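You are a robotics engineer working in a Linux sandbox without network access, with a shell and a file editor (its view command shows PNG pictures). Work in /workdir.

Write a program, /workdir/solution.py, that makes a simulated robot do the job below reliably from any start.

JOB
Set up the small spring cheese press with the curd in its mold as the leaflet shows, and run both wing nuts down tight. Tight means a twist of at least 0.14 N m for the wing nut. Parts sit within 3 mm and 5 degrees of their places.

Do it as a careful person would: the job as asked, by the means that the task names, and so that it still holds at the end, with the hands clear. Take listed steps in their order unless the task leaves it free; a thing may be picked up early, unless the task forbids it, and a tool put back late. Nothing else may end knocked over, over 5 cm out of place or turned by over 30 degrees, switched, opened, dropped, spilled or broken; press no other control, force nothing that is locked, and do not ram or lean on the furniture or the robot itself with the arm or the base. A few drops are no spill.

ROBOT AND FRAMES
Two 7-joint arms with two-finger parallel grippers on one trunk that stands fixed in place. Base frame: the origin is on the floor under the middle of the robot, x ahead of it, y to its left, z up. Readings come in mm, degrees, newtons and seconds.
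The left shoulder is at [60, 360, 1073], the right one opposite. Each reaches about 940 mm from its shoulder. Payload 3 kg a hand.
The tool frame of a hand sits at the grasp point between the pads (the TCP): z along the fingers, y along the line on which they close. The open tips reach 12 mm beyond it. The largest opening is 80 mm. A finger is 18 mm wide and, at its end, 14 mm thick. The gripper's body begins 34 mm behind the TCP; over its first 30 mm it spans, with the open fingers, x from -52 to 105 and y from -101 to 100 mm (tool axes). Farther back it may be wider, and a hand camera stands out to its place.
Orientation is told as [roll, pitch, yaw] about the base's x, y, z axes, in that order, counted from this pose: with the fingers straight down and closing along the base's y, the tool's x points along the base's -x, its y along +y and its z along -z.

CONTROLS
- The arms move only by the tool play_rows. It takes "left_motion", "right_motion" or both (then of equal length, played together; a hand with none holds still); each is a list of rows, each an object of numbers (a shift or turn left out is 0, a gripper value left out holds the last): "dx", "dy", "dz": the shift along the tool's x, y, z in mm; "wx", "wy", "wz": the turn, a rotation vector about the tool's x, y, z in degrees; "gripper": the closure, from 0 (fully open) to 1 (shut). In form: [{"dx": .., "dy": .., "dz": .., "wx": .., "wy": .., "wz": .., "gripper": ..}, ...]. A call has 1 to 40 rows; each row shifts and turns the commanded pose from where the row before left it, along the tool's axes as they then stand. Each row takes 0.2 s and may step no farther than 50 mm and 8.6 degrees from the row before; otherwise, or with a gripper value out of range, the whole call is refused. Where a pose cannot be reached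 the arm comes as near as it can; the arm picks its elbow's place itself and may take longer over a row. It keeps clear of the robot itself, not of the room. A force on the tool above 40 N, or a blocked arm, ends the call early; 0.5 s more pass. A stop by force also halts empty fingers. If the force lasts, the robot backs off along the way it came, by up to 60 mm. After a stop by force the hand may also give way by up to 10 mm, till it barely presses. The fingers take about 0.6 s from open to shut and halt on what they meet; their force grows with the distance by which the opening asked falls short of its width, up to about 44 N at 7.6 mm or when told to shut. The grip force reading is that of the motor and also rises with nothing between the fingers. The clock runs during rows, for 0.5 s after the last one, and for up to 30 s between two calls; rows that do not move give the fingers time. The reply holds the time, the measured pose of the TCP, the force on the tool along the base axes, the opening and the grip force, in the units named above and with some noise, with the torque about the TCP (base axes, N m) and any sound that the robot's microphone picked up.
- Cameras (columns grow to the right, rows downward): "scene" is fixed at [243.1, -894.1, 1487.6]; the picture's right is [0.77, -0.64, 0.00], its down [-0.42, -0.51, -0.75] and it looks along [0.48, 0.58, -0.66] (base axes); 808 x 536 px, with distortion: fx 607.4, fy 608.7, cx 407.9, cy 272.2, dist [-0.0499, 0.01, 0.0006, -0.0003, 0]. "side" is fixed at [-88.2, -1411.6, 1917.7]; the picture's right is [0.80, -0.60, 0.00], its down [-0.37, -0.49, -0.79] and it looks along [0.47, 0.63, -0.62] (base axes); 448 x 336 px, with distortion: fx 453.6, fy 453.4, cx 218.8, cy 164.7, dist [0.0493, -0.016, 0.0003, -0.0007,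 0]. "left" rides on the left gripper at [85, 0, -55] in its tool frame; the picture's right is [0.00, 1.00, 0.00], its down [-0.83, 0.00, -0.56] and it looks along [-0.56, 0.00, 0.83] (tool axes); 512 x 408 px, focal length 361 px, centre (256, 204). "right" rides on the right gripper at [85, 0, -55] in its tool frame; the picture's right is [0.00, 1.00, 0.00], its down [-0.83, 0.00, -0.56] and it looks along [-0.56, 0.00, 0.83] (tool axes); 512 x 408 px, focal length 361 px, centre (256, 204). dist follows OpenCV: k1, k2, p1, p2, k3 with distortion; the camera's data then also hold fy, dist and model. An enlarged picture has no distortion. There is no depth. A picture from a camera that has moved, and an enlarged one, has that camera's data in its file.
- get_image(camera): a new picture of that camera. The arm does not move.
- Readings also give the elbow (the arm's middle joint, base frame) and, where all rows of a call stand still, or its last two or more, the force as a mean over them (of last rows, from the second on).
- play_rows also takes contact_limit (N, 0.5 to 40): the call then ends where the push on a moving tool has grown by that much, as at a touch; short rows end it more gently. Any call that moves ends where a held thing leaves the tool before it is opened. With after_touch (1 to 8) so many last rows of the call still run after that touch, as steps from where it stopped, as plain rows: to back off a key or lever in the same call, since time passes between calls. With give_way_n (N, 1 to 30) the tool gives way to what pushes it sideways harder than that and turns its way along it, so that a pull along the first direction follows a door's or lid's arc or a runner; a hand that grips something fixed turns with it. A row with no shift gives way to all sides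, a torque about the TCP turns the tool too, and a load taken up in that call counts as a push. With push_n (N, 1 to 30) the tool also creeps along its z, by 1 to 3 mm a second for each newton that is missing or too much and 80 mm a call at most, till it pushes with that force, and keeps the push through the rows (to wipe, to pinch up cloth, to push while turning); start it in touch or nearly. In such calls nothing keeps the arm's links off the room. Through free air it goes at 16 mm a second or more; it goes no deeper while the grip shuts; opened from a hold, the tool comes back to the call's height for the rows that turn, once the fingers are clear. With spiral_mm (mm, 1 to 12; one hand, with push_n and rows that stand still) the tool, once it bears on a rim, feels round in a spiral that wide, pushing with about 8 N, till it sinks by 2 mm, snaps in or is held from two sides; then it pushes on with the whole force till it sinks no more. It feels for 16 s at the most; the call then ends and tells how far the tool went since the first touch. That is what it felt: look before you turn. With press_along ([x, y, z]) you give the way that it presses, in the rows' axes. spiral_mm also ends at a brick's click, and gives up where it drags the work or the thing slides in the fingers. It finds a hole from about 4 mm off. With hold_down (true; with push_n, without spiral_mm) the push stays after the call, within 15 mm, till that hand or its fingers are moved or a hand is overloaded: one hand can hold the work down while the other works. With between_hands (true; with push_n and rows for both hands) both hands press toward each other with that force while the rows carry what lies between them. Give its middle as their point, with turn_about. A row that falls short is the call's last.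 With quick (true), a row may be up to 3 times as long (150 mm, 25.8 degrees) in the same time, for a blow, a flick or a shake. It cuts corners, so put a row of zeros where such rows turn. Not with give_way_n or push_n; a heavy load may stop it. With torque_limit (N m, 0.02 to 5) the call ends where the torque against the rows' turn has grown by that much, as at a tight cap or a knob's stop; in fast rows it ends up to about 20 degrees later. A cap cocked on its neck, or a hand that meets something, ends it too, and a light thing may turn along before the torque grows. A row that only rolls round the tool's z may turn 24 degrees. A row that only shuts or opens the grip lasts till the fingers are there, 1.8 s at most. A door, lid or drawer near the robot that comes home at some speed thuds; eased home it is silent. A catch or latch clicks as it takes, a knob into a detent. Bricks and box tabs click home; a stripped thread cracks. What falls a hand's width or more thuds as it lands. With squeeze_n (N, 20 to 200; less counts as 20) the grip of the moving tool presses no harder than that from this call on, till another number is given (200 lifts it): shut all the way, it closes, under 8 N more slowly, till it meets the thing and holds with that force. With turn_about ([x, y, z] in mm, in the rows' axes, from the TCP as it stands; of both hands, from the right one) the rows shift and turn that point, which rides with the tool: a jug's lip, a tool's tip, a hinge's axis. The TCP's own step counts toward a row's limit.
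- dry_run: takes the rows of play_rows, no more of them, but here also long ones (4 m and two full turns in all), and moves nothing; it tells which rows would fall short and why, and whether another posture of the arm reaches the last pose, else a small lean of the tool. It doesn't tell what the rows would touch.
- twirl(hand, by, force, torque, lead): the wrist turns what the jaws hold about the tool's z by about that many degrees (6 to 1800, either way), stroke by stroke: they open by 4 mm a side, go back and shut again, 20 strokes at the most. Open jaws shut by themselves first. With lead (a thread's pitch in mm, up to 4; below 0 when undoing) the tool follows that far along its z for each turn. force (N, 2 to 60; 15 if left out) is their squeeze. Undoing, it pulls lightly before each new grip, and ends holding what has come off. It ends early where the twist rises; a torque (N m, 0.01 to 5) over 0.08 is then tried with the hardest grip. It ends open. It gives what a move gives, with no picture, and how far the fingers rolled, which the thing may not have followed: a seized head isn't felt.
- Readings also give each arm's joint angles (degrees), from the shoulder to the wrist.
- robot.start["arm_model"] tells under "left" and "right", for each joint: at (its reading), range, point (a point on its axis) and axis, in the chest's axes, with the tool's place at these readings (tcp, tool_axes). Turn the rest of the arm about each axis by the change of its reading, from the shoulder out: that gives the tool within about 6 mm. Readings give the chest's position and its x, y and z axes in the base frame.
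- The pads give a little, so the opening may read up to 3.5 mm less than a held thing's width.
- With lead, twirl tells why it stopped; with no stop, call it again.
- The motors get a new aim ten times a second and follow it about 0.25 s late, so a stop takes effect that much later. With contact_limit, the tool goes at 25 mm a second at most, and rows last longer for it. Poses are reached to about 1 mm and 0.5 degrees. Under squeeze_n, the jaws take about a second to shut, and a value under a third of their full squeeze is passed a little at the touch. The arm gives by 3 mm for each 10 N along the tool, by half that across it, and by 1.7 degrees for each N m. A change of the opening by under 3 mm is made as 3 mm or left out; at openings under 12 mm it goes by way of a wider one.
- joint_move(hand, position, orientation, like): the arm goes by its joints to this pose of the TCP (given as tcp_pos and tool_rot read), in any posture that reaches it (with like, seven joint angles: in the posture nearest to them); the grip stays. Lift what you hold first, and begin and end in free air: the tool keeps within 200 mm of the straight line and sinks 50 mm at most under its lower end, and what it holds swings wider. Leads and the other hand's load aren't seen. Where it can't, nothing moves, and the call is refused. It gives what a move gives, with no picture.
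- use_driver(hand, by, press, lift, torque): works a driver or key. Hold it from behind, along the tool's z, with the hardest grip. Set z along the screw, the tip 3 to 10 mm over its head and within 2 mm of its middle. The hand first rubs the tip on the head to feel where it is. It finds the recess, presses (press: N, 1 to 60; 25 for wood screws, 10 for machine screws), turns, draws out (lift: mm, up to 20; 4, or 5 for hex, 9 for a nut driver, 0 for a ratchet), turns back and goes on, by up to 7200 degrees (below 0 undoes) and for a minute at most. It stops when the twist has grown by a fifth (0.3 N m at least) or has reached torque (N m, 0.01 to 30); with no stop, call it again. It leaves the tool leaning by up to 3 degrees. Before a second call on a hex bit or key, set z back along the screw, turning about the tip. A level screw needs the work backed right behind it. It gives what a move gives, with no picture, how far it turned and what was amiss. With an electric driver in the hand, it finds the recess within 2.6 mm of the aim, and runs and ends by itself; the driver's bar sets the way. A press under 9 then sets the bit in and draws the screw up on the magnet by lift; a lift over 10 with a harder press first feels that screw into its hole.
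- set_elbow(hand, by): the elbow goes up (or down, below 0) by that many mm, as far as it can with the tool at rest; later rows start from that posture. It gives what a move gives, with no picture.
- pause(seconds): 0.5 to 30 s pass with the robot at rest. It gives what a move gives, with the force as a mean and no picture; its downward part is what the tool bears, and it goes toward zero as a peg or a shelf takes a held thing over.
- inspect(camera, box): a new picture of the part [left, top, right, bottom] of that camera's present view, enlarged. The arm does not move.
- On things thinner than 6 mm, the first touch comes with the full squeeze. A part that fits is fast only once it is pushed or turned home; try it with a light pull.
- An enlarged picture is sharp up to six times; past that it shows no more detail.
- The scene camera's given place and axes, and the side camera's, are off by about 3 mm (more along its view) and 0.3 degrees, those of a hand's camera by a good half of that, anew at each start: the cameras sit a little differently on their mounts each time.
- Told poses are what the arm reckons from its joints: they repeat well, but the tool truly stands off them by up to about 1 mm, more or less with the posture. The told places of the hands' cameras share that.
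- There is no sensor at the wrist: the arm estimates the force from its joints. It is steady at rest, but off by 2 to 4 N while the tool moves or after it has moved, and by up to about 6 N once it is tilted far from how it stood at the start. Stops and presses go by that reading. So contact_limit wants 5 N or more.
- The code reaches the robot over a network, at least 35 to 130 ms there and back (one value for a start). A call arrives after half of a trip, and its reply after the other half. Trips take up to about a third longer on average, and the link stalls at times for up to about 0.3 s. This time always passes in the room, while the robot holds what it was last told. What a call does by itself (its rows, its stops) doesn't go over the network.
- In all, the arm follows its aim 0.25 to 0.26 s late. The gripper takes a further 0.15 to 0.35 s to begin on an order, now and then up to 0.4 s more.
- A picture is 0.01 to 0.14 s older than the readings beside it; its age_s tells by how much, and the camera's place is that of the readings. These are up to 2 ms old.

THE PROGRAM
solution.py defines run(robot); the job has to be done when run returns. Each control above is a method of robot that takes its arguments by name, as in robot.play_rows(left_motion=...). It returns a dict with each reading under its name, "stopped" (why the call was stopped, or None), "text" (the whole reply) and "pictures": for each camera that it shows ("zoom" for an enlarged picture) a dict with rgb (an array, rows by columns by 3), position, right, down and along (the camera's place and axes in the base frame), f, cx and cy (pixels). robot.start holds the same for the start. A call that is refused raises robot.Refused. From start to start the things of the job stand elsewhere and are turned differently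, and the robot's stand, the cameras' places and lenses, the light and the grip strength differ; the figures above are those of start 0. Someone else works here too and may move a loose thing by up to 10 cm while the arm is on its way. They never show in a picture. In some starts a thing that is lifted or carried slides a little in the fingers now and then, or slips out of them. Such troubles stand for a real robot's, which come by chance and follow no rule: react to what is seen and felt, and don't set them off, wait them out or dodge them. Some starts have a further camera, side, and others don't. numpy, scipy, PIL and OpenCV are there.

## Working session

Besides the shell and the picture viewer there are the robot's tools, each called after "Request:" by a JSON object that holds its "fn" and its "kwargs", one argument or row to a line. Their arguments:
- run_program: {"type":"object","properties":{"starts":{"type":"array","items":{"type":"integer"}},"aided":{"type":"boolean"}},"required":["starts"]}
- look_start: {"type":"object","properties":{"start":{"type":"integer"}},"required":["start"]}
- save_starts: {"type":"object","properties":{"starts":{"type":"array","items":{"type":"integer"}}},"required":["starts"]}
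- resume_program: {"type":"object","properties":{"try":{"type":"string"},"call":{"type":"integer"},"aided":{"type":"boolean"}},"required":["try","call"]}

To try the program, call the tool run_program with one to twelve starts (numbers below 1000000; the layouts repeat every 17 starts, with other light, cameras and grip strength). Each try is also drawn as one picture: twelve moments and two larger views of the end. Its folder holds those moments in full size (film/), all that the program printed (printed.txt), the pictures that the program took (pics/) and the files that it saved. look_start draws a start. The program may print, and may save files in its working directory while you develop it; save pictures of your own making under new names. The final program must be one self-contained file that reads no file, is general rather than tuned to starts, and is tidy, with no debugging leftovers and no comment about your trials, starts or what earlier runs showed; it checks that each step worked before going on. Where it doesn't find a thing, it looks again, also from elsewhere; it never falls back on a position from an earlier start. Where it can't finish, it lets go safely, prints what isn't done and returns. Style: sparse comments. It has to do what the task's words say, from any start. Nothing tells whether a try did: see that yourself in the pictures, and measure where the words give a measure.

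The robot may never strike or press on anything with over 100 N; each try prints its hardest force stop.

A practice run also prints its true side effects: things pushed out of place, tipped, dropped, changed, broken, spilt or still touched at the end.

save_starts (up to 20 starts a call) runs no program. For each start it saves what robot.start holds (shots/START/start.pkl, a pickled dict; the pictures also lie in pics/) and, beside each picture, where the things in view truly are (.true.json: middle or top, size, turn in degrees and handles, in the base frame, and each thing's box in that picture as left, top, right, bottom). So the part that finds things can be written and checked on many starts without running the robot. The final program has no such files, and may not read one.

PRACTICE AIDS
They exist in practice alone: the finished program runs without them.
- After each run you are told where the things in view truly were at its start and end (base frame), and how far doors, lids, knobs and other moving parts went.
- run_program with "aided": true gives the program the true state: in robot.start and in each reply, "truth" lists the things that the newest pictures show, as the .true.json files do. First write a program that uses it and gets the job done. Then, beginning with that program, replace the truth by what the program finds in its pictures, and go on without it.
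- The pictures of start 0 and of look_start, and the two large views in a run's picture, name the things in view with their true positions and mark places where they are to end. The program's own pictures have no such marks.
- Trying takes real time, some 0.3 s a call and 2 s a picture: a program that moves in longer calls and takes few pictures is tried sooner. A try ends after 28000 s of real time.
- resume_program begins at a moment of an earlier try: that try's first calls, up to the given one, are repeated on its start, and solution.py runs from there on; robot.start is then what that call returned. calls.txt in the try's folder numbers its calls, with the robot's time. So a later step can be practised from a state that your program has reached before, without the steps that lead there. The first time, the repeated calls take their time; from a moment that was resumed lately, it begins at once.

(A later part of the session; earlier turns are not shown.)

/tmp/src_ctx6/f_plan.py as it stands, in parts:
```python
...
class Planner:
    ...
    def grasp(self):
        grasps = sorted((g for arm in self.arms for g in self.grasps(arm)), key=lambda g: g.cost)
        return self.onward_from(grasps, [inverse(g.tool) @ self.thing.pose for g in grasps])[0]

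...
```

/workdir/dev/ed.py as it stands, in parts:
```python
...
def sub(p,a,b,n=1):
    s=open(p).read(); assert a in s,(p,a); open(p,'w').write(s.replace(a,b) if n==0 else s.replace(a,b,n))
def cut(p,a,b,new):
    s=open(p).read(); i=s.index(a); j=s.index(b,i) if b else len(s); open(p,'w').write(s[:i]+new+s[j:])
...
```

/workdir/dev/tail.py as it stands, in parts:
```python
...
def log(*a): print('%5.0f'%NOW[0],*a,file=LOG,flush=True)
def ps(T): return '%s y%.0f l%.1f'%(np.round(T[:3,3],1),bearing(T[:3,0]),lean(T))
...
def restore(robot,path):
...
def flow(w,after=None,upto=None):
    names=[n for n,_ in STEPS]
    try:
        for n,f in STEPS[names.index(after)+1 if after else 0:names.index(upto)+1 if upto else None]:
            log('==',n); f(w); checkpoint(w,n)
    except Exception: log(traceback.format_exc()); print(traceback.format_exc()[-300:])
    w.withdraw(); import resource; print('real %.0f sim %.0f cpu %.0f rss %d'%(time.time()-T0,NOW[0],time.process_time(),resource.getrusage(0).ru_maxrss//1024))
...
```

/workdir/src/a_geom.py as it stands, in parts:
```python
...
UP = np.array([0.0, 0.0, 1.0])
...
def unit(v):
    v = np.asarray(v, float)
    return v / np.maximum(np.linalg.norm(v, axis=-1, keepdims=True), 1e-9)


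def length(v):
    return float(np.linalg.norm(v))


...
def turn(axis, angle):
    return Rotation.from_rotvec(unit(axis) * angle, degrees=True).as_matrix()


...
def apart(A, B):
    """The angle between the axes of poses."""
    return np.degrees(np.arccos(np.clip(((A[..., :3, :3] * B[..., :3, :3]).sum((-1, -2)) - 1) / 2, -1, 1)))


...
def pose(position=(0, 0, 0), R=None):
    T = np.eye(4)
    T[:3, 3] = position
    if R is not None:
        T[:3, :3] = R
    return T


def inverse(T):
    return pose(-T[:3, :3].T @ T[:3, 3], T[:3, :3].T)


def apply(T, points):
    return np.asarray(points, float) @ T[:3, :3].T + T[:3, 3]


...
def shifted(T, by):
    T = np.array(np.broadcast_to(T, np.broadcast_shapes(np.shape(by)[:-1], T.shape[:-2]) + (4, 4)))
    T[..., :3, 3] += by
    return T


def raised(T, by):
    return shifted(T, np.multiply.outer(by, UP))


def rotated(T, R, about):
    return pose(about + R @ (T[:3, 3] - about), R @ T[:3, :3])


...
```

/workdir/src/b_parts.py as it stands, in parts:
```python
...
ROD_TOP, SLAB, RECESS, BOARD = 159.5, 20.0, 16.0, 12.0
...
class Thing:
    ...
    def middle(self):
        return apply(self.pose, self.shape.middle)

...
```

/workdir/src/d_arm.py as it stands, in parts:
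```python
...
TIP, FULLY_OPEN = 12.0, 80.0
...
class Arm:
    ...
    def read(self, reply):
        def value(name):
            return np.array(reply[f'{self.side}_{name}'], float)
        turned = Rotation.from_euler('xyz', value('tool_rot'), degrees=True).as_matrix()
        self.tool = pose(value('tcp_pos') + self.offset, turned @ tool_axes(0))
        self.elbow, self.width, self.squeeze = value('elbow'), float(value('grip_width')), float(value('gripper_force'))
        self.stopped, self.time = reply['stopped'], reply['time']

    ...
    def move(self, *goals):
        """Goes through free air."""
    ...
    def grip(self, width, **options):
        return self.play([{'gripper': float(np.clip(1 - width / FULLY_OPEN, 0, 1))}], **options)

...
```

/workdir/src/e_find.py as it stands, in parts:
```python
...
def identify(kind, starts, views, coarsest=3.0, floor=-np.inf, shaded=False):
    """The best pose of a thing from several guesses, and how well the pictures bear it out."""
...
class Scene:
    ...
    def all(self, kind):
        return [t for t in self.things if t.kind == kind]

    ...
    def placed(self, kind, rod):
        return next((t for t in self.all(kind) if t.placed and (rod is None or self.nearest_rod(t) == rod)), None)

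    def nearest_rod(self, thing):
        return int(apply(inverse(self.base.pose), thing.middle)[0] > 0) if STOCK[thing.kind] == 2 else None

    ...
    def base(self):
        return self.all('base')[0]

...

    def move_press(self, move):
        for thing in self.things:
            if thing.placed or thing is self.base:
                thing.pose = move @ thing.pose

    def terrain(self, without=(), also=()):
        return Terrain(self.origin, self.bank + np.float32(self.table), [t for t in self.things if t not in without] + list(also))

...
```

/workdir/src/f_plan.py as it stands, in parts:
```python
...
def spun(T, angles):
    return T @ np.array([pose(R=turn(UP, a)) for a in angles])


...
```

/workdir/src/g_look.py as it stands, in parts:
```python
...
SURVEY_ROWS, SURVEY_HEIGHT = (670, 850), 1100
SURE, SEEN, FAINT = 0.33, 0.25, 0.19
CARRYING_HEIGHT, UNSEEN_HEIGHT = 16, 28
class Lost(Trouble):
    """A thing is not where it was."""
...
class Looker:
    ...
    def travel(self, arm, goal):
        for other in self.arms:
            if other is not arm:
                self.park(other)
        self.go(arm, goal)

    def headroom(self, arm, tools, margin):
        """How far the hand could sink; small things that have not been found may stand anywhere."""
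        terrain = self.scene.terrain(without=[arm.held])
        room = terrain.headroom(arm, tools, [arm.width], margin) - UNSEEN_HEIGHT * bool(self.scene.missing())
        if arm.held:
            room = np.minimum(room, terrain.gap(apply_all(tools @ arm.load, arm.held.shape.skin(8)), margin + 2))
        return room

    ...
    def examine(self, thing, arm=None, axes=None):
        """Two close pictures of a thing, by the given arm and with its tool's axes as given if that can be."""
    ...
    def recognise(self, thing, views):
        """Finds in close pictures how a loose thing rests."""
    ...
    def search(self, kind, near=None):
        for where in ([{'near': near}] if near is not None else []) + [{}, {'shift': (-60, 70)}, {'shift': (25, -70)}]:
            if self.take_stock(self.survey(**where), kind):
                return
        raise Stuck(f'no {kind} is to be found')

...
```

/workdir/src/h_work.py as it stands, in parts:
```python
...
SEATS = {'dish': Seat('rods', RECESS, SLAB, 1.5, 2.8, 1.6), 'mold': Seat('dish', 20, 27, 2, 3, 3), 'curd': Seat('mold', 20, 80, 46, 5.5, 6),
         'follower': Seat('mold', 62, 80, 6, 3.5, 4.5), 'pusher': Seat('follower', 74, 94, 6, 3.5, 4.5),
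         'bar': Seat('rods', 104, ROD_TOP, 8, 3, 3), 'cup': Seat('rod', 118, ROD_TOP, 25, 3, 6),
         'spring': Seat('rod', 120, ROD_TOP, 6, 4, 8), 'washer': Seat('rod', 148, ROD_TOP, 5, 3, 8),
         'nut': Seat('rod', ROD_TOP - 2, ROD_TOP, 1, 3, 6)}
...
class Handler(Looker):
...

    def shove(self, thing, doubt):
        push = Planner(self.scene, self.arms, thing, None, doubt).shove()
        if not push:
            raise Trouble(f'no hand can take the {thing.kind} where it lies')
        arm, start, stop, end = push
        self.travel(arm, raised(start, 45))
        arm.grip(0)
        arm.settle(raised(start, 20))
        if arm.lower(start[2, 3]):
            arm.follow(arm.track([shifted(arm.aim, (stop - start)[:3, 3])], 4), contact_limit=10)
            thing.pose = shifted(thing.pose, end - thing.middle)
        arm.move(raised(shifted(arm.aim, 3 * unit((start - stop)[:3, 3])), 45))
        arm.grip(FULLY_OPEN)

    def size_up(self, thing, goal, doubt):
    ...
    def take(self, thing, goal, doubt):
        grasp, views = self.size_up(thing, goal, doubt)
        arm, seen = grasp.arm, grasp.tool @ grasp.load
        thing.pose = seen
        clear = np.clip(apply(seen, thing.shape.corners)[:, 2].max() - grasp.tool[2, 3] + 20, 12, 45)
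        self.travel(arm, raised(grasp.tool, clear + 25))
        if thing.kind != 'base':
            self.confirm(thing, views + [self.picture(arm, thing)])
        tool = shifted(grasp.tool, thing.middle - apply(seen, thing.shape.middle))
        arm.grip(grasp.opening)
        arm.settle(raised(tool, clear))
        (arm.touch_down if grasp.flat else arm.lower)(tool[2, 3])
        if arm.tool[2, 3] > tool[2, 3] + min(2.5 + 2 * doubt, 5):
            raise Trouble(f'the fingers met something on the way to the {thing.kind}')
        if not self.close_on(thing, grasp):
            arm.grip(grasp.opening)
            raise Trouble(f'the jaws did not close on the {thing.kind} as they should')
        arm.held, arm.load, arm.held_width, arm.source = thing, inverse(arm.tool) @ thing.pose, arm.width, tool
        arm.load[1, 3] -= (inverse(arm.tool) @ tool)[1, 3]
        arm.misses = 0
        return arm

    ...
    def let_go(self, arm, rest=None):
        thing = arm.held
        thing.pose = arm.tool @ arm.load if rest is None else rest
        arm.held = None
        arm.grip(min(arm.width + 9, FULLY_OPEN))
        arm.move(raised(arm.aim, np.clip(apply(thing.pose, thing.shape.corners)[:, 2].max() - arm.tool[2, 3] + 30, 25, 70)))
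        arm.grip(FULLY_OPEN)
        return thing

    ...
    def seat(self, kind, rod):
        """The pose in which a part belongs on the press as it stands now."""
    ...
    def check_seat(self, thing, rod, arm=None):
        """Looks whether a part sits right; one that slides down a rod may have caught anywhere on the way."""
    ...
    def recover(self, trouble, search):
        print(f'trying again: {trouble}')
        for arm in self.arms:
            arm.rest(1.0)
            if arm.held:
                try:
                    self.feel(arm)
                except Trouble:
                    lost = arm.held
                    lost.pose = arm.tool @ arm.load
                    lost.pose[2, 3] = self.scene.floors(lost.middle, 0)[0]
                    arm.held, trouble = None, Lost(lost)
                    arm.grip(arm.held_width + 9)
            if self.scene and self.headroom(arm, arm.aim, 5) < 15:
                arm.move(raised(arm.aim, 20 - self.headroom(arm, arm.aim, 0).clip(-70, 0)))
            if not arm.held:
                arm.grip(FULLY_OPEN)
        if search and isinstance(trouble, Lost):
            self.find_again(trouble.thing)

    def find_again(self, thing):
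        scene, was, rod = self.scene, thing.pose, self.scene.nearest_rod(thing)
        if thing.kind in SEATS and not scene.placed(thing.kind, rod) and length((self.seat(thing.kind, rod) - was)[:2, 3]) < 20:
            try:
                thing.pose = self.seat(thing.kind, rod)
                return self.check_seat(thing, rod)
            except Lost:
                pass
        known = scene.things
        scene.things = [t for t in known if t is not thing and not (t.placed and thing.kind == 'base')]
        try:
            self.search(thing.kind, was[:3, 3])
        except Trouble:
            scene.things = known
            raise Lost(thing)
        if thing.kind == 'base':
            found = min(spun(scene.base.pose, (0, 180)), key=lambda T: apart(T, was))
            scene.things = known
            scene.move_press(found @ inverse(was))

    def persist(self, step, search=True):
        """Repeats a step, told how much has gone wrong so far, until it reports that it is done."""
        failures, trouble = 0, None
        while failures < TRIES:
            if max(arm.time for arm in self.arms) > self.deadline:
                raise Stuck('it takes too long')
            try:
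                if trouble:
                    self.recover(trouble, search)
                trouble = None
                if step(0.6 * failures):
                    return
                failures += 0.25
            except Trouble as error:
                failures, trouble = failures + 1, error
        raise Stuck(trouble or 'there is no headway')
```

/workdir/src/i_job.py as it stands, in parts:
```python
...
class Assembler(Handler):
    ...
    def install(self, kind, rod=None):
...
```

```bash
cd /workdir; sed -n '1,/^class Terrain/p' src/e_find.py; cat dev/run_all.py dev/mk.sh dev/res.sh
```

```text
# ---------------------------------------------------------------- finding things

def likeness(kind, tones):
    mean, spread = COLOURS[kind]
    return np.exp(-0.5 * (((tones - np.float32(mean)) / np.float32(spread)) ** 2).sum(-1))


def colour_overlap(kind, T, views):
    """How well the patch of a kind's colour matches the outline of the thing."""
    if kind not in COLOURS:
        return 1.0
    shape, back = SHAPES[kind], inverse(T)
    middle = apply(T, shape.middle)
    grid = np.stack(np.meshgrid(*2 * [np.linspace(-1.25, 1.25, 28)]), -1).reshape(-1, 2) * shape.radius
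    both, either = 0.0, 1e-6
    for view in views:
        points = middle + grid @ view.camera[:3, :2].T
        pixels = view.project(points)
        keep = view.inside(pixels) & ~view.covered(points)
        if keep.any():
            beyond = points[keep] + 2 * shape.radius * unit(points[keep] - view.eye)
            inside = shape.hides(apply(back, beyond), apply(back, view.eye), 0.0)
            coloured = np.minimum(likeness(kind, sample(view.tones, pixels[keep][None])[0]) / 0.15, 1)
            both, either = both + np.minimum(inside, coloured).sum(), either + np.maximum(inside, coloured).sum()
    return both / either


def distance_inside(mask):
    return cv2.distanceTransform(mask.astype(np.uint8), cv2.DIST_L2, 5)


def look_up(grid, origin, points):
    x, y = np.moveaxis(points[..., :2] - origin + 0.5, -1, 0).astype(int)
    return grid[np.clip(y, 0, grid.shape[0] - 1), np.clip(x, 0, grid.shape[1] - 1)]


class Mosaic:
    """Plumb views laid together on level planes, one cell to the mm."""

    def __init__(self, views):
        self.views = views
        eyes = np.array([v.eye[:2] for v in views])
        self.origin = eyes.min(0) - 170
        self.size = (eyes.max(0) + 170 - self.origin).astype(int)
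        self.trust = [self.weights(v) for v in views]
        self.last_layer = None, None

    @staticmethod
    def weights(view):
        pixels = np.stack(np.meshgrid(*(np.arange(4, n, 8) for n in view.size)), -1)
        clear = ~view.covered(view.on_level(pixels.reshape(-1, 2), view.eye[2] - 300), 4.0).reshape(pixels.shape[:2])
        weight = clear * np.exp(-((pixels - view.centre) ** 2).sum(-1) / (0.42 * view.f) ** 2)
        weight[[0, -1]] = weight[:, [0, -1]] = 0
        return cv2.resize(weight.astype(np.float32), tuple(view.size))

    def flatten(self, view, image, z, cell=1):
        corners = np.float32([[0, 0], [1, 0], [1, 1], [0, 1]]) * view.size
        target = (view.on_level(corners, z)[:, :2] - self.origin) / cell
        H = cv2.getPerspectiveTransform(np.float32(corners), np.float32(target))
        return cv2.warpPerspective(image, H, tuple(self.size // cell))

    def layer(self, z):
        """Mean colours and mean edge directions (as doubled angles) at a height."""
        if round(z) != self.last_layer[0]:
            total, weights, ones = 0.0, 0.005, np.ones(3, np.float32)
            for view, trust in zip(self.views, self.trust):
                tones, weight = self.flatten(view, view.tones, z), self.flatten(view, trust, z)[..., None]
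                gx, gy = (cv2.Sobel(cv2.GaussianBlur(tones, (0, 0), 0.8), cv2.CV_32F, d, 1 - d) for d in (1, 0))
                power = (gx * gx + gy * gy) @ ones + 0.08
                edges = [(gx * gx - gy * gy) @ ones / power, 2 * gx * gy @ ones / power]
                total, weights = total + weight * np.dstack([tones] + edges), weights + weight
            self.last_layer = round(z), total / weights
        return self.last_layer[1]

    def sharpest_level(self, levels):
        """The height at which the views agree best."""
        details = [cv2.GaussianBlur(v.tones[..., 0], (0, 0), 1.5) - cv2.GaussianBlur(v.tones[..., 0], (0, 0), 5)
                   for v in self.views]
        details = [np.tanh(d / 0.02) * np.sqrt(t) for d, t in zip(details, self.trust)]

        def agreement(z):
            flat = np.array([self.flatten(v, d, z, 3) for v, d in zip(self.views, details)])
            return (flat.sum(0) ** 2).sum() / (flat ** 2).sum()
        return max(levels, key=agreement)

    def table_top(self, table):
        """How far each cell lies inside the wooden top, clear of floor, leaflet and cloth."""
        tones = cv2.blur(self.layer(table + BOARD)[..., :3], (5, 5))
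        wood = (np.abs(tones) < [0.75, 0.2, 0.24]).all(-1) & (tones @ [-1, 3, 0] < 0.65) & tones.any(-1)
        wood = np.pad(cv2.medianBlur(wood.astype(np.uint8), 15), 60)
        closed = (distance_inside(distance_inside(wood == 0) < 55) > 55).astype(np.uint8)
        cv2.floodFill(closed, None, (0, 0), 2)
        top = (closed != 2)[60:-60, 60:-60].astype(np.uint8)
        cold = cv2.medianBlur(((tones[..., 1] < -0.2) | (tones[..., 2] < -0.2)).astype(np.uint8), 7)
        for patch in cv2.findContours(cold, cv2.RETR_EXTERNAL, cv2.CHAIN_APPROX_SIMPLE)[0]:
            if patch[:, 0, 0].max() > self.size[0] - 12 and len(patch) > 20:
                cv2.fillConvexPoly(top, cv2.convexHull(patch), 0)
        return distance_inside(top)

    def by_colour(self, kind, z):
        like = np.clip(likeness(kind, self.layer(z)[..., :3]) / 0.3 - 0.4, 0, 1)
        size = SHAPES[kind].radius
        return cv2.GaussianBlur(like, (0, 0), size / 2) - cv2.GaussianBlur(like, (0, 0), size * 1.2)

    def by_edges(self, kind, z, yaw):
        shape = SHAPES[kind]
        cell = 1 + int(shape.radius / 45)
        edges = cv2.resize(self.layer(z)[..., 3:], None, fx=1 / cell, fy=1 / cell, interpolation=cv2.INTER_AREA)
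        points, tangents = shape.edges(2000 * UP)
        top = np.abs(points[:, 2] - RIMS[kind][0]) < 2
        points, tangents = (a[top] @ turn(UP, yaw).T for a in (points, tangents))
        half = int(np.abs(points[:, :2]).max() / cell) + 3
        kernel = np.zeros((2 * half + 1, 2 * half + 1, 2), np.float32)
        doubled = 2 * np.arctan2(tangents[:, 0], -tangents[:, 1])
        x, y = np.round(points[:, :2] / cell + half).astype(int).T
        np.add.at(kernel, (y, x), np.c_[np.cos(doubled), np.sin(doubled)] / len(points))
        kernel = cv2.GaussianBlur(kernel, (0, 0), 0.6)
        match = sum(cv2.filter2D(edges[..., i], -1, kernel[..., i], borderType=cv2.BORDER_CONSTANT) for i in (0, 1))
        return cv2.resize(match, tuple(self.size))

    def spots(self, kind, table):
        """The likely places for a kind of thing, best first: point, turn, the floor if that is told, and strength."""
        shape = SHAPES[kind]
        rim, floors = RIMS.get(kind, (0, []))
        yaws = [0] if shape.round else range(-180, 0, 3)
        maps = [((self.by_edges(kind, table + floor + rim, yaw), table + floor + rim, yaw, table + floor)
                 for floor in floors for yaw in yaws)]
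        if kind in COLOURS:
            z = table + 6 + 0.6 * shape.height
            maps.append([(self.by_colour(kind, z), z, 0, None)])
        gap = int(min(0.8 * shape.radius, 40))
        peaks = []
        for strength, z, yaw, floor in itertools.chain(*maps):
            highest = strength == cv2.dilate(strength, np.ones((gap, gap), np.uint8))
            for y, x in np.argwhere(highest & (strength > 0.1)):
                peaks.append((-strength[y, x], np.r_[self.origin + [x, y], z], yaw, floor))
        kept = []
        for strength, point, yaw, floor in sorted(peaks, key=lambda p: p[0]):
            if all(length((point - other)[:2]) > gap for other in kept):
                kept.append(point)
                yield point, yaw, floor, -strength


def colour_middle(kind, point, views):
    """The middle of the patch of a kind's colour near a point."""
    reach = 1.6 * SHAPES[kind].radius
    cells = point + np.stack(np.meshgrid(*2 * [np.linspace(-reach, reach, 41)], [0]), -1).reshape(-1, 3)
    like = np.mean([np.clip(likeness(kind, sample(v.tones, v.project(cells)[None])[0]) / 0.3 - 0.4, 0, 1) for v in views], axis=0)
    for _ in range(4):
        weight = like ** 2 * np.exp(-((cells - point) ** 2).sum(1) / (0.8 * reach) ** 2) + 1e-6
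        point = weight @ cells / weight.sum()
    return point


def resting_poses(kind, point, floors, yaw=0.0):
    """The ways in which a thing may rest with its middle over a point."""
    shape = SHAPES[kind]
    for tilt, floor in itertools.product(LEANS.get(kind, [0]), floors):
        if kind not in LEANS or (shape.round and tilt % 180 == 0):
            yaws = [yaw]
        else:
            yaws = range(0, 360 if tilt % 180 else 180, 30 if tilt > 45 or not shape.round else 60)
        for R in (turn(UP, y) @ turn([1, 0, 0], tilt) for y in yaws):
            position = np.r_[point[:2], 0] - R @ shape.middle
            position[2] = floor - (shape.corners @ R.T)[:, 2].min() if tilt else floor
            yield pose(position, R)


def lowest(kind, T):
    return apply(T, SHAPES[kind].corners)[:, 2].min()


def identify(kind, starts, views, coarsest=3.0, floor=-np.inf, shaded=False):
    """The best pose of a thing from several guesses, and how well the pictures bear it out."""
    def overlap(fit):
        return 1.0 if shaded else colour_overlap(kind, fit.pose, views)

    def merit(fit):
        sunk = max(floor - 1.5 - lowest(kind, fit.pose), 0)
        return max(fit.gain, 0.01) * overlap(fit) * (1.15 if lean(fit.pose) < 45 else 1) / (1 + sunk)
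    pixel = min(v.depth(starts[0][:3, 3]) / v.f for v in views)
    scales = [s for s in (3.0, 2.0, 1.2, 0.7, 0.4, 0.25) if 0.6 * pixel < s <= coarsest]
    height = 0.02 if kind == 'base' else 1.2 if np.isfinite(floor) else 3
    loose = np.multiply((8, 8, height, 0.001, 0.001, 12) if kind in PLATFORMS else (8, 8, height, 8, 8, 12), coarsest / 3)
    starts = [raised(T, max(floor - lowest(kind, T), 0)) for T in starts]
    best = best_fit([Fit(SHAPES[kind], T, views, loose) for T in starts], scales, merit)
    return best.pose, best.score * overlap(best) ** 0.5


class Terrain:
def run(robot):
    flow(Assembler(robot))
# usage: sh dev/mk.sh [extra files...] ; stdin is appended
cat /workdir/src/[a-y]_*.py /workdir/dev/tail.py "$@" - > /workdir/solution.py; python3 -m py_compile /workdir/solution.py
# res.sh run checkpoint [upto]: build a solution that resumes there, print the call number
sh dev/mk.sh $EXTRA <<X
def run(robot):
    flow(restore(robot,'/workdir/runs/$1/cp_$2.pkl'),'$2',$([ -n "$3" ] && echo "'$3'" || echo None))
X
t=$(grep "CHECKPOINT $2 " runs/$1/log.txt | awk '{print $5}'); grep " $t s pause" runs/$1/calls.txt
```

```bash
cd /workdir; cat src/b_parts.py; sed -n '1,60p' src/a_geom.py; cat dev/tail.py
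```

```text
# ---------------------------------------------------------------- the parts

def rectangle(x, y, z):
    return Block.box((-x, x), (-y, y), (z - 1, z)).lines()[4:]


def board(depth, rests):
    pegs = [Tube(0, radius, BOARD, top, (x, -75), False) for radius, top, x in ((4.5, 26, -30), (7, 20, 30), (3.6, 24, 30))]
    return Shape([Block.box((-130, 130), (-depth, depth), (0, BOARD))] + pegs + rests,
                 lines=rectangle(129.5, depth - 0.5, BOARD) + rectangle(130, depth, 0.5), step=6)


ROD_TOP, SLAB, RECESS, BOARD = 159.5, 20.0, 16.0, 12.0
RODS = [(-75.0, 0.0), (75.0, 0.0)]
WING = [(8.2, 2), (12.9, 3.3), (19.25, 12), (18.3, 18.5), (16.8, 20.3), (14.5, 20.6), (12, 19.6), (7.1, 11)]
WINGS = [Block([(side * x, z) for x, z in WING], -2.1, 2.1, axis=1) for side in (-1, 1)]

SHAPES = {
    'mold board': board(110, []),
    'curd board': board(120, [Block.box((x - 4.5, x + 4.5), (-26, 16), (BOARD, 22)) for x in (-45, 45)]),
    'base': Shape([Block.box((-100, 100), (-62, 62), (0, RECESS)), Tube(48.8, 62, RECESS, SLAB - 1, outline=False)]
                  + [Block.box((50 * side, 100 * side), (-62, 62), (RECESS, SLAB - 1)) for side in (-1, 1)]
                  + [Tube(0, 4, SLAB + 6, ROD_TOP - 1, at) for at in RODS],
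                  rings=[(49, SLAB - 1), (50, SLAB), (48.8, RECESS)] + [(3.1, ROD_TOP, at) for at in RODS],
                  lines=rectangle(100.5, 62.5, SLAB) + rectangle(100, 62, 0.5), step=4),
    'rod': Shape([Tube(0, 4, -29.5, -1)], rings=[(3.1, 0), (4, -1), (4, -29.5)], step=0.7),
    'dish': Shape([Tube(46.3, 48.3, 0, 22), Tube(0, 47, 0, 4, outline=False), Tube(30.3, 34, 4, 9, outline=False)],
                  rings=[(48.4, 22), (46.4, 22), (48.3, 0), (34, 11), (32.4, 11), (30.3, 9)], step=4),
    'mold': Shape([Tube(25.9, 29.25, 0, 60)], rings=[(29.25, 60), (26.2, 60), (29.25, 0)], step=2.5),
    'curd': Shape([Tube(0, 24.75, 2, 40)], rings=[(23.5, 42), (24.3, 1)], step=2.5),
    'follower': Shape([Tube(0, 25.35, 1, 11), Tube(0, 8, 12, 30)],
                      rings=[(25.35, 10.8), (24.4, 12), (25.35, 1), (6, 32), (8, 12)], step=2),
    'pusher': Shape([Tube(8.85, 23.5, 0, 30)], rings=[(23.5, 30), (23.5, 0), (8.85, 28.5), (10.35, 30)], step=2),
    'bar': Shape([Block.box((-96, 96), (-16, 16), (0, 13))],
                 rings=[(r, z, at) for r, z in ((5, 13.2), (5.6, 14)) for at in RODS],
                 lines=rectangle(95, 15, 14) + rectangle(96, 16, 13) + rectangle(96, 16, 1), step=2.5),
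    'cup': Shape([Tube(9.1, 12.5, 0, 10), Tube(10.15, 12.5, 10, 11, outline=False), Tube(4.7, 12, 0, 2, outline=False)],
                 rings=[(12.5, 11), (12.5, 0), (10.15, 11), (9.1, 10), (4.7, 2), (4.7, 0)], step=1.2),
    'spring': Shape([Tube(6.3, 8.3, 1, 27)], rings=[(8.3, 27), (6.3, 27), (8.3, 1), (6.3, 1)], step=1.2),
    'washer': Shape([Tube(4.5, 12.5, 0, 2.5)], rings=[(12.5, 2.5), (12.5, 0), (4.95, 2.5)], step=1.2),
    'nut': Shape([Tube(4.2, 8.4, 0, 11)] + WINGS, rings=[(8.4, 0), (8.4, 11), (5, 11), (5, 0)],
                 lines=[line for w in WINGS for i, line in enumerate(w.lines()) if i % 8 < 7], step=1.2),
}

STOCK = {'curd board': 1, 'mold board': 1, 'base': 1, 'bar': 1, 'dish': 1, 'mold': 1, 'curd': 1, 'follower': 1, 'pusher': 1,
         'cup': 2, 'washer': 2, 'nut': 2, 'spring': 2}

# Lightness, redness and yellowness against the wood all round, with their spreads.
COLOURS = {'mold': ((0.55, -0.35, -0.36), (0.35, 0.12, 0.13)), 'curd': ((0.47, -0.27, -0.18), (0.25, 0.09, 0.1)),
           'follower': ((0.14, 0.1, 0.36), (0.3, 0.12, 0.15)), 'pusher': ((-0.8, 0.42, 0.45), (0.35, 0.2, 0.3)),
           'cup': ((-0.7, 1.45, 0.4), (0.7, 0.45, 0.4)), 'nut': ((-0.4, 0.2, 0.88), (0.65, 0.2, 0.24)),
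           'spring': ((-1.4, -0.05, -0.12), (0.5, 0.35, 0.35))}

# For things found by their edges: the height of the rim, and the floors they may stand on above the table.
RIMS = {'mold board': (BOARD, [0]), 'curd board': (BOARD, [0]), 'base': (SLAB, [0]), 'bar': (14, [22, 6]),
        'dish': (22, [0, BOARD]), 'mold': (60, [0, BOARD]), 'pusher': (30, [0, BOARD]), 'washer': (2.5, [20, BOARD, 0])}
PLATFORMS = ('mold board', 'curd board', 'base')

# The leans at which a thing may rest.
LEANS = {'cup': (0, 32, 90, 180), 'spring': (0, 90), 'nut': (0, 90, 124, 180), 'follower': (0, 20, 80, 135),
         'pusher': (0, 20, 90), 'mold': (0, 90), 'curd': (0, 90), 'dish': (0, 10), 'washer': (0, 25)}
REVERSIBLE, HARD_TO_SEE = ('spring', 'curd', 'mold', 'pusher'), ('nut', 'spring')
# The leans from which a thing falls upright when it is let go.
STEADY = {'nut': 34, 'cup': 42, 'washer': 32, 'spring': 15, 'pusher': 36, 'follower': 55, 'mold': 27, 'curd': 27, 'dish': 21, 'bar': 10}


class Thing:
    def __init__(self, kind, T):
        self.kind, self.shape, self.pose = kind, SHAPES[kind], T
        self.placed, self.dents = False, []

    @property
    def middle(self):
        return apply(self.pose, self.shape.middle)

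    def distance(self, points):
        return self.shape.distance(apply(inverse(self.pose), points))

    def claims(self, kind, point):
        """Whether a thing of that kind, seen at that point, could only be this one."""
        if self.kind in PLATFORMS[:2] and kind not in PLATFORMS:
            return False
        if self.placed and self.shape.radius > 45 > SHAPES[kind].radius:
            return False
        outline = cv2.convexHull(np.float32(apply(self.pose, self.shape.corners)[:, :2]))
        return cv2.pointPolygonTest(outline, (float(point[0]), float(point[1])), True) > -2
"""Assembles the spring cheese press and tightens its wing nuts.

Parts are found by fitting edge models to the pictures of the hand cameras.
Lengths are in mm, angles in degrees, poses are 4x4 matrices in the base frame.
"""
import collections
import copy
import functools
import itertools

import cv2
import numpy as np
from scipy.spatial.transform import Rotation

UP = np.array([0.0, 0.0, 1.0])


# ---------------------------------------------------------------- geometry

def unit(v):
    v = np.asarray(v, float)
    return v / np.maximum(np.linalg.norm(v, axis=-1, keepdims=True), 1e-9)


def length(v):
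    return float(np.linalg.norm(v))


def dot(a, b):
    return (a * b).sum(-1)


def turn(axis, angle):
    return Rotation.from_rotvec(unit(axis) * angle, degrees=True).as_matrix()


def rotvec(R):
    return Rotation.from_matrix(R).as_rotvec(degrees=True)


def heading(angle):
    return np.array([np.cos(np.radians(angle)), np.sin(np.radians(angle)), 0.0])


def bearing(v):
    return float(np.degrees(np.arctan2(v[1], v[0])))


def wrap(angle):
    return (angle + 180.0) % 360.0 - 180.0


def between(a, b):
    return np.degrees(np.arccos(np.clip(dot(unit(a), unit(b)), -1, 1)))


def apart(A, B):
    """The angle between the axes of poses."""
    return np.degrees(np.arccos(np.clip(((A[..., :3, :3] * B[..., :3, :3]).sum((-1, -2)) - 1) / 2, -1, 1)))



# ---- development harness
import time,pickle,os,traceback
np.set_printoptions(precision=2,suppress=True,linewidth=200)
LOG=open('log.txt','w'); T0=time.time(); NOW=[0]; LAST=[None]; COUNT=[0]
def log(*a): print('%5.0f'%NOW[0],*a,file=LOG,flush=True)
def ps(T): return '%s y%.0f l%.1f'%(np.round(T[:3,3],1),bearing(T[:3,0]),lean(T))
def ts(T): return '%s y%.0f s%.1f'%(np.round(T[:3,3],1),wrap(twist(T)),slant(T))
def say(a,tag=''):
    r=a.reply; g=lambda k:r[a.side+'_'+k]
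    extra=[l[:260] for l in r['text'].split('\n') if not l.startswith(('time','left','right','chest','truth'))]
    log('   ',tag,a.side[0],ts(a.tool),'err',np.round(a.tool[:3,3]-a.aim[:3,3],1),'F',g('wrist_force'),'M',g('moment')[2],'w',g('grip_width'),g('gripper_force'),'q',[int(v) for v in g('joint angles')],extra or '')
def packv(v):
    cov=[(next((k for k,s in SHAPES.items() if s is sh),None) or float(2*np.abs(sh.corners[:,1]).min()),T,m) for sh,T,m in v.covers]
    return dict(png=cv2.imencode('.png',v.rgb)[1],camera=v.camera,f=v.f,centre=v.centre,covers=cov)
def dump(tag,**k):
    COUNT[0]+=1; os.makedirs('d',exist_ok=True)
    k['views']=[packv(v) for v in k['views']]
    pickle.dump(k,open('d/%03d_%s.pkl'%(COUNT[0],tag.replace(' ','')),'wb')); return COUNT[0]
def hook(cls,name):
    def deco(f):
        old=getattr(cls,name) if not isinstance(cls,dict) else cls[name]
        new=lambda *a,**k:f(old,*a,**k)
        if isinstance(cls,dict): cls[name]=new
        else: setattr(cls,name,new)
    return deco
@hook(Arm,'read')
def _(old,a,reply):
    old(a,reply); a.reply=reply; a.force=np.array(reply[a.side+'_wrist_force']); NOW[0]=reply['time']
    if reply['stopped'] or 'strokes' in reply: say(a,'STOP')
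    for l in reply['text'].split('\n'):
        if 'sound' in l or 'heard' in l: log('SOUND',l[:150])
@hook(Arm,'raise_elbow')
def _(old,a):
    t=NOW[0]; q=a.reply[a.side+'_joint angles']; old(a)
    if NOW[0]!=t: log('    elbow raised from',[int(v) for v in q],'to',[int(v) for v in a.reply[a.side+'_joint angles']])
@hook(Arm,'calibrate')
def _(old,a,views):
    s=old(a,views); log('calibrated',a.side,a.mount,'%.2f'%s,'offset',a.offset); return s
@hook(Arm,'reaches')
def _(old,a,goals):
    ok=old(a,goals)
    if not ok: log('    no reach',a.side,[ts(g) for g in goals])
    return ok
@hook(globals(),'identify')
def _(old,kind,starts,views,coarsest=3.0,**k):
    LAST[0]=T,s=old(kind,starts,views,coarsest,**k)
    if coarsest<3: log('  seatfit #%d'%dump('seat_'+kind,kind=kind,before=starts[0],pose=T,score=s,views=views),kind,'%.2f'%s,ps(T))
    return LAST[0]
@hook(Looker,'recognise')
def _(old,w,thing,views,*a,**k):
    before=thing.pose
    try: return old(w,thing,views,*a,**k)
    finally:
        T,s=LAST[0]; n=dump('rec_'+thing.kind,kind=thing.kind,before=before,pose=T,score=s,views=views,things=[(t.kind,t.pose) for t in w.scene.things],table=w.scene.table)
        log('  recognise #%d'%n,thing.kind,'%.2f'%s,ps(T),'mid',np.round(apply(T,thing.shape.middle),1),'moved',np.round(apply(T,thing.shape.middle)-apply(before,thing.shape.middle),1))
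@hook(Looker,'look_round')
def _(old,w):
    old(w); log('table %.1f'%w.scene.table,'real %.0f'%(time.time()-T0))
    for t in w.scene.things: log('  have',t.kind,np.round(t.middle),'l%.0f y%.0f'%(lean(t.pose),bearing(t.pose[:3,0])))
    return True
@hook(Looker,'search')
def _(old,w,kind,near=None):
    log('SEARCH',kind,near); return old(w,kind,near)
BF=[None]
@hook(globals(),'best_fit')
def _(old,*a,**k):
    BF[0]=old(*a,**k); return BF[0]
@hook(Handler,'feel')
def _(old,w,arm):
    before=arm.load; BF[0]=None
    try: return old(w,arm)
    finally:
      if BF[0]:
        fit=BF[0]; new=arm.load; mid=fit.shape.middle
        n=dump('feel_'+arm.held.kind,kind=arm.held.kind,before=arm.tool@before,pose=arm.tool@np.diag([1,arm.squash,1,1])@new,tool=arm.tool,score=fit.score,views=fit.views)
        log('  feel #%d'%n,arm.held.kind,'%.2f'%fit.score,'shift',apply(new,mid)-apply(before,mid),'turn',rotvec(new[:3,:3]@before[:3,:3].T).round(1),'w',arm.width,arm.squeeze)
@hook(Handler,'find_guide')
def _(old,w,arm,guide,axes):
    BF[0]=None
    try: return old(w,arm,guide,axes)
    finally:
        if BF[0]:
            fit=BF[0]; n=dump('guide_'+guide.kind,kind=guide.kind,before=guide.pose,pose=fit.pose,score=fit.score,views=fit.views)
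            log('  guide #%d'%n,guide.kind,'%.2f'%fit.score,ps(fit.pose),'moved',(fit.pose-guide.pose)[:3,3],'HELD' if arm.held else '')
@hook(Handler,'close_on')
def _(old,w,thing,grasp):
    r=old(w,thing,grasp)
    if thing.kind=='curd': log('  CURD',r,grasp.arm.width,grasp.arm.squeeze)
    return r
@hook(Handler,'confirm')
def _(old,w,thing,views):
    b=thing.middle; old(w,thing,views); dump('conf_'+thing.kind,kind=thing.kind,before=thing.pose,pose=thing.pose,score=0,views=views); log('  confirm moved',thing.middle-b)
@hook(Planner,'onward_from')
def _(old,p,grasps):
    t=time.time(); g,r=old(p,grasps)
    log('  plan',p.thing.kind,'n%d'%len(grasps),'none' if not g else '%s grasp %.1f %s open %.0f -> %s %.1f %s fall %.1f lean %.0f'%(g.arm.side,g.cost,ts(g.tool),g.opening,'final' if r.final else 'stage',r.cost,ts(r.tool),r.fall,lean(r.tool@g.load)),'%.1fs'%(time.time()-t))
    return g,r
@hook(Arm,'grip')
def _(old,a,width,**k):
    r=old(a,width,**k)
    if width<79: say(a,'grip %.1f'%width)
    return r
@hook(Arm,'lower')
def _(old,a,level,*b,**k):
    r=old(a,level,*b,**k); log('    lowered',r,'%.1f over the level'%(a.tool[2,3]-level),'F',a.force); return r
@hook(Handler,'recover')
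def _(old,w,trouble,search):
    log('TROUBLE',trouble); return old(w,trouble,search)
@hook(Assembler,'check_seat')
def _(old,w,thing,rod,arm=None):
    try: return old(w,thing,rod,arm)
    finally: log('  seated',thing.placed,thing.kind,(thing.pose-w.seat(thing.kind,rod))[:3,3],'lean %.1f'%lean(thing.pose))
def checkpoint(w,name):
    w.arms[0].read(w.arms[0].robot.pause(seconds=0.5))
    sc=dict(w.scene.__dict__,reserved=[],things=[{k:v for k,v in t.__dict__.items() if k!='shape'} for t in w.scene.things])
    arms=[{k:v for k,v in a.__dict__.items() if k not in('robot','held')}|{'held':w.scene.things.index(a.held) if a.held else None} for a in w.arms]
    pickle.dump((sc,arms),open('cp_%s.pkl'%name,'wb')); log('CHECKPOINT',name,'time',NOW[0],'real %.0f'%(time.time()-T0))
def restore(robot,path):
    sc,arms=pickle.load(open(path,'rb'))
    w=Assembler.__new__(Assembler); w.scene=Scene.__new__(Scene); w.scene.__dict__=sc
    things=[]
    for d in sc['things']:
        t=Thing(d['kind'],d['pose']); t.__dict__.update(d); things.append(t)
    w.scene.things=things; w.arms=[]
    for d in arms:
        a=Arm.__new__(Arm); a.__dict__=d; a.robot=robot; a.held=None if d['held'] is None else things[d['held']]; w.arms.append(a)
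    return w
@hook(Planner,'shove')
def _(old,p):
    t=time.time(); r=old(p); log('  SHOVE',p.thing.kind,r and (r[0].side,ts(r[1]),ts(r[2])),'%.1fs'%(time.time()-t)); return r
@hook(globals(),'best_haul')
def _(old,scene,arms,doubt):
    t=time.time(); p=old(scene,arms,doubt); log('  haul from cost %.1f'%site_costs(scene,arms,scene.base.pose[None])[0],p is not None and (ps(p[0]),ps(p[-1]),'%.1f'%site_costs(scene,arms,p[-1:])[0]),'%.1fs'%(time.time()-t)); return p

STEPS=[('look',lambda w:w.look_round()),('base',lambda w:w.bring_base())]+[(k,lambda w,k=k:w.install(k)) for k in ('dish','mold','curd','follower','pusher','bar')]
STEPS+=[(k+str(r),lambda w,k=k,r=r:w.install(k,r)) for k in ('cup','spring','washer','nut') for r in (0,1)]+[('tight%d'%r,lambda w,r=r:w.tighten(r)) for r in (0,1)]
def flow(w,after=None,upto=None):
    names=[n for n,_ in STEPS]
    try:
        for n,f in STEPS[names.index(after)+1 if after else 0:names.index(upto)+1 if upto else None]:
            log('==',n); f(w); checkpoint(w,n)
    except Exception: log(traceback.format_exc()); print(traceback.format_exc()[-300:])
    w.withdraw(); import resource; print('real %.0f sim %.0f cpu %.0f rss %d'%(time.time()-T0,NOW[0],time.process_time(),resource.getrusage(0).ru_maxrss//1024))
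@hook(Assembler,'follow_press')
def _(old,w):
    g=old(w); log('  PRESS turned %.1f'%g); return g
Handler.deadline=3000
@hook(Arm,'play')
def _(old,a,rows,**k):
    T=a.tool; r=old(a,rows,**k)
    if 'push_n' in k or 'torque_limit' in k or list(rows[0])==['wz']: log('    TURN %.0f sank %.1f'%((twist(T)-twist(a.tool)+90)%360-90,T[2,3]-a.tool[2,3]),'M',a.reply[a.side+'_moment'][2],'F',a.force,'w',a.width,a.reply[a.side+'_gripper_force'],a.stopped and a.stopped[:90])
    return r
@hook(Arm,'follow')
def _(old,a,poses,**k):
    r=old(a,poses,**k)
    if r and not k and (length(a.tool[:3,3]-a.aim[:3,3])>4 or apart(a.tool,a.aim)>3): say(a,'SHORT %.1f deg'%apart(a.tool,a.aim))
    return r
@hook(Arm,'play')
def _(old,a,rows,**k):
    T=a.tool; r=old(a,rows,**k)
    if 'spiral_mm' in k: say(a,'SPIRAL %s'%np.round((a.tool-T)[:3,3],1))
    return r
```

```bash
cd /workdir; cat > /tmp/e.py <<'X'
exec(open('/workdir/dev/ed.py').read())
sub(E,'''    def move_press(self, move):
        for thing in self.things:
            if thing.placed or thing is self.base:
                thing.pose = move @ thing.pose
''','''    def press(self):
        """The base and all that stands on it."""
        feet = np.array([(*t.middle[:2], self.table + RECESS / 2) for t in self.things])
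        return [t for t, gap in zip(self.things, self.base.distance(feet)) if gap < 0]

    def move_press(self, move):
        for thing in self.press():
            thing.pose = move @ thing.pose
''')
sub(G,"SURE, SEEN, FAINT = 0.33, 0.25, 0.19","PLAIN, SURE, SEEN, FAINT = 0.45, 0.33, 0.25, 0.19")
sub(H,'''    def shove(self, thing, doubt):
''','''    def roomy(self, arm, tool, width):
        """That pose, raised till the jaws have room between that width and the full one."""
        room = self.scene.terrain().headroom(arm, tool[None], np.linspace(width, FULLY_OPEN, 6), 2)[0]
        return raised(tool, np.clip(5 - room, 0, 140))

    def leave(self, arm, tool):
        arm.move(self.roomy(arm, tool, arm.width))
        arm.grip(FULLY_OPEN)

    def shove(self, thing, doubt):
''')
sub(H,'''        self.travel(arm, raised(start, 45))
''','''        self.travel(arm, self.roomy(arm, raised(start, 45), 0))
''')
sub(H,'''        arm.move(raised(shifted(arm.aim, 3 * unit((start - stop)[:3, 3])), 45))
        arm.grip(FULLY_OPEN)
''','''        self.leave(arm, raised(shifted(arm.aim, 3 * unit((start - stop)[:3, 3])), 45))
''')
sub(H,"self.travel(arm, raised(grasp.tool, clear + 25))","self.travel(arm, self.roomy(arm, raised(grasp.tool, clear + 25), grasp.opening))")
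sub(H,'''        arm.move(raised(arm.aim, np.clip(apply(thing.pose, thing.shape.corners)[:, 2].max() - arm.tool[2, 3] + 30, 25, 70)))
        arm.grip(FULLY_OPEN)
''','''        self.leave(arm, raised(arm.aim, np.clip(thing.top - arm.tool[2, 3] + 30, 25, 70)))
''')
sub(H,"np.clip(apply(seen, thing.shape.corners)[:, 2].max() - grasp.tool[2, 3] + 20, 12, 45)","np.clip(thing.top - grasp.tool[2, 3] + 20, 12, 45)")
sub(B,'''    def distance(self, points):
        return self.shape.distance(apply(inverse(self.pose), points))
''','''    @property
    def top(self):
        return apply(self.pose, self.shape.corners)[:, 2].max()

    def distance(self, points):
        return self.shape.distance(apply(inverse(self.pose), points))
''')
sub(H,'''            if not arm.held:
                arm.grip(FULLY_OPEN)
''','''            if self.scene and not arm.held and arm.width < FULLY_OPEN - 3:
                self.leave(arm, arm.aim)
''')
cut(H,"    def find_again(self, thing):","    def persist(",'''    def find_on_seat(self, thing, rod):
        """Tells whether a part is where it belongs, be it that the whole press has moved."""
        base, thing.pose = self.scene.base, self.seat(thing.kind, rod)
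        if identify('base', [base.pose], self.examine(base), 2.0)[1] < PLAIN:
            self.find_again(base)
        with contextlib.suppress(Lost):
            self.check_seat(thing, rod)
        return thing.placed

    def find_again(self, thing):
        scene, was, rod = self.scene, thing.pose, self.scene.nearest_rod(thing)
        vacant = thing.kind in SEATS and not scene.placed(thing.kind, rod)
        if vacant and length((self.seat(thing.kind, rod) - was)[:2, 3]) < 20 and self.find_on_seat(thing, rod):
            return
        known, gone = scene.things, scene.press() if thing.kind == 'base' else [thing]
        scene.things = [t for t in known if t not in gone]
        try:
            self.search(thing.kind, was[:3, 3])
        except Trouble:
            scene.things = known
            raise Lost(thing)
        if thing.kind == 'base':
            found = min(spun(scene.base.pose, (0, 180)), key=lambda T: apart(T, was))
            scene.things = known
            scene.move_press(found @ inverse(was))
            self.recognise(thing, self.examine(thing))

''')
sub(A,"import collections\n","import collections\nimport contextlib\n")
X
python3 /tmp/e.py; cat dev/ed.py; grep -n "def find_on_seat" -A40 src/h_work.py | head -60; grep -n "def distance" -A12 src/a_geom.py
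```

```text
import os
os.chdir('/workdir')
def sub(p,a,b,n=1):
    s=open(p).read(); assert a in s,(p,a); open(p,'w').write(s.replace(a,b) if n==0 else s.replace(a,b,n))
def cut(p,a,b,new):
    s=open(p).read(); i=s.index(a); j=s.index(b,i) if b else len(s); open(p,'w').write(s[:i]+new+s[j:])
import glob
A,B,C,D,E,F,G,H,I=sorted(glob.glob('src/[a-i]_*.py'))
266:    def find_on_seat(self, thing, rod):
267-        """Tells whether a part is where it belongs, be it that the whole press has moved."""
268-        base, thing.pose = self.scene.base, self.seat(thing.kind, rod)
269-        if identify('base', [base.pose], self.examine(base), 2.0)[1] < PLAIN:
270-            self.find_again(base)
271-        with contextlib.suppress(Lost):
272-            self.check_seat(thing, rod)
273-        return thing.placed
274-
275-    def find_again(self, thing):
276-        scene, was, rod = self.scene, thing.pose, self.scene.nearest_rod(thing)
277-        vacant = thing.kind in SEATS and not scene.placed(thing.kind, rod)
278-        if vacant and length((self.seat(thing.kind, rod) - was)[:2, 3]) < 20 and self.find_on_seat(thing, rod):
279-            return
280-        known, gone = scene.things, scene.press() if thing.kind == 'base' else [thing]
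281-        scene.things = [t for t in known if t not in gone]
282-        try:
283-            self.search(thing.kind, was[:3, 3])
284-        except Trouble:
285-            scene.things = known
286-            raise Lost(thing)
287-        if thing.kind == 'base':
288-            found = min(spun(scene.base.pose, (0, 180)), key=lambda T: apart(T, was))
289-            scene.things = known
290-            scene.move_press(found @ inverse(was))
291-            self.recognise(thing, self.examine(thing))
292-
293-    def persist(self, step, search=True):
294-        """Repeats a step, told how much has gone wrong so far, until it reports that it is done."""
295-        failures, trouble = 0, None
296-        while failures < TRIES:
297-            if max(arm.time for arm in self.arms) > self.deadline:
298-                raise Stuck('it takes too long')
299-            try:
300-                if trouble:
301-                    self.recover(trouble, search)
302-                trouble = None
303-                if step(0.6 * failures):
304-                    return
305-                failures += 0.25
306-            except Trouble as error:
141:    def distance(self, points):
142-        out = points @ self.normals.T - self.levels
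143-        return np.linalg.norm(np.maximum(out, 0), axis=-1) + np.minimum(out.max(-1), 0)
144-
145-    def hides(self, points, rays, margin):
146-        gap = self.levels + margin - points @ self.normals.T
147-        rate = rays @ self.normals.T
148-        t = gap / np.where(np.abs(rate) < 1e-9, 1e-9, rate)
149-        enter = np.where(rate <= -1e-9, t, 0).max(1)
150-        leave = np.where(rate > -1e-9, t, np.inf).min(1)
151-        return leave > np.maximum(enter, 0)
152-
153-
--
166:    def distance(self, points):
167-        x, y, z = np.moveaxis(points - self.at, -1, 0)
168-        r = np.hypot(x, y)
169-        across = np.maximum(r - self.outer, self.inner - r if self.inner else -np.inf)
170-        along = np.maximum(z - self.high, self.low - z)
171-        return np.hypot(np.maximum(across, 0), np.maximum(along, 0)) + np.minimum(np.maximum(across, along), 0)
172-
173-    def hides(self, points, rays, margin):
174-        x, y, z = (points - self.at).T
175-        rise = np.where(np.abs(rays[:, 2]) < 1e-9, 1e-9, rays[:, 2])
176-        ends = np.sort([(self.low - margin - z) / rise, (self.high + margin - z) / rise], axis=0)
177-        a = np.maximum(rays[:, 0] ** 2 + rays[:, 1] ** 2, 1e-12)
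178-        middle = -(x * rays[:, 0] + y * rays[:, 1]) / a
--
224:    def distance(self, points):
225-        return np.min([s.distance(points) for s in self.solids], axis=0)
226-
227-    def hides(self, points, eye, margin):
228-        rays = unit(eye - points)
229-        return np.any([s.hides(points, rays, margin) for s in self.solids], axis=0)
230-
231-    def edges(self, eye):
232-        """Points and tangents of the edges that are seen from the eye."""
233-        pieces = [(self.points, self.tangents)]
234-        for s in self.solids:
235-            if isinstance(s, Tube) and s.outline:
236-                way = (eye - s.at)[:2]
```

```bash
cd /workdir; t=$(grep "CHECKPOINT base " runs/038_start66/log.txt | awk '{print $5}'); grep " $t s pause" runs/038_start66/calls.txt
sh dev/mk.sh <<'X'
def run(robot):
    w=restore(robot,'/workdir/runs/038_start66/cp_base.pkl')
    for k in ('dish','mold','curd'):
        log('==',k); w.install(k)
        t=w.scene.all(k)[0]
        if k!='mold':
            log('TEST unmoved'); t.placed=False; w.find_again(t)
        if k!='dish':
            log('TEST moved'); t.placed=False; w.scene.move_press(rotated(pose([22,-12,0]),turn(UP,6),w.scene.base.middle)); w.find_again(t)
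        log('base',ps(w.scene.base.pose),t.placed)
    flow(w,'curd','bar')
X
```

```text
144 197.4 s pause
```

Request:
{"fn": "resume_program", "kwargs": {
  "try": "038_start66",
  "call": 144
}}

```text
start 66: the program ran to its end; ended at 865 s after 508 calls; force stops 0; side effects: none; picture: runs/039_start66/film.png
truly, at the start (base frame, mm): spring press base middle [818.0, -199.0, 825.0], turned -78.0 degrees; whey dish middle [836.0, 187.0, 768.0], turned 86.0 degrees; cheese mold middle [781.0, 46.0, 787.0], turned 25.0 degrees; drained curd middle [839.0, -385.0, 778.0], turned -90.0 degrees; maple follower middle [923.0, -423.0, 761.0], turned -152.0 degrees; walnut pusher middle [819.0, -484.0, 772.0], turned 101.0 degrees; oak crossbar middle [755.0, -465.0, 774.0], turned -90.0 degrees; spring cup middle [753.0, 198.0, 762.0], turned -25.0 degrees; press spring middle [753.0, 140.0, 771.0], turned 70.0 degrees; wide washer middle [689.0, 55.0, 766.0], turned -90.0 degrees; spring cup middle [658.0, -382.0, 762.0], turned -65.0 degrees; press spring middle [616.0, -554.0, 753.0], turned 90.0 degrees; wide washer middle [685.0, -495.0, 766.0], turned -90.0 degrees; wing nut middle [652.0, -124.0, 753.0], turned -11.0 degrees; wing nut middle [631.0, -612.0, 753.0], turned -64.0 degrees; cheese mold board middle [764.0, 85.0, 758.0], turned -90.0 degrees
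truly, at the end (base frame, mm): spring press base middle [704.0, -186.0, 825.0], turned -30.0 degrees; whey dish middle [704.0, -188.0, 772.0], turned -32.0 degrees; cheese mold middle [704.0, -189.0, 795.0], turned 11.0 degrees; drained curd middle [704.0, -191.0, 786.0], turned 167.0 degrees; maple follower middle [704.0, -189.0, 823.0], turned -122.0 degrees; walnut pusher middle [705.0, -189.0, 834.0], turned 86.0 degrees; oak crossbar middle [704.0, -187.0, 856.0], turned -30.0 degrees; spring cup middle [753.0, 198.0, 762.0], turned -25.0 degrees; press spring middle [753.0, 140.0, 771.0], turned 70.0 degrees; wide washer middle [689.0, 55.0, 766.0], turned -90.0 degrees; spring cup middle [658.0, -382.0, 762.0], turned -65.0 degrees; press spring middle [616.0, -554.0, 753.0], turned 90.0 degrees; wide washer middle [685.0, -495.0, 766.0], turned -90.0 degrees; wing nut middle [687.0, -18.0, 767.0], turned 164.0 degrees; wing nut middle [631.0, -612.0, 753.0], turned -64.0 degrees
trying again: stopped in row 14 (right hand): the held thing left the tool; the commanded pose is now the measured one
trying again: the curd is not where it was
real 828 sim 864 cpu 95 rss 350
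```

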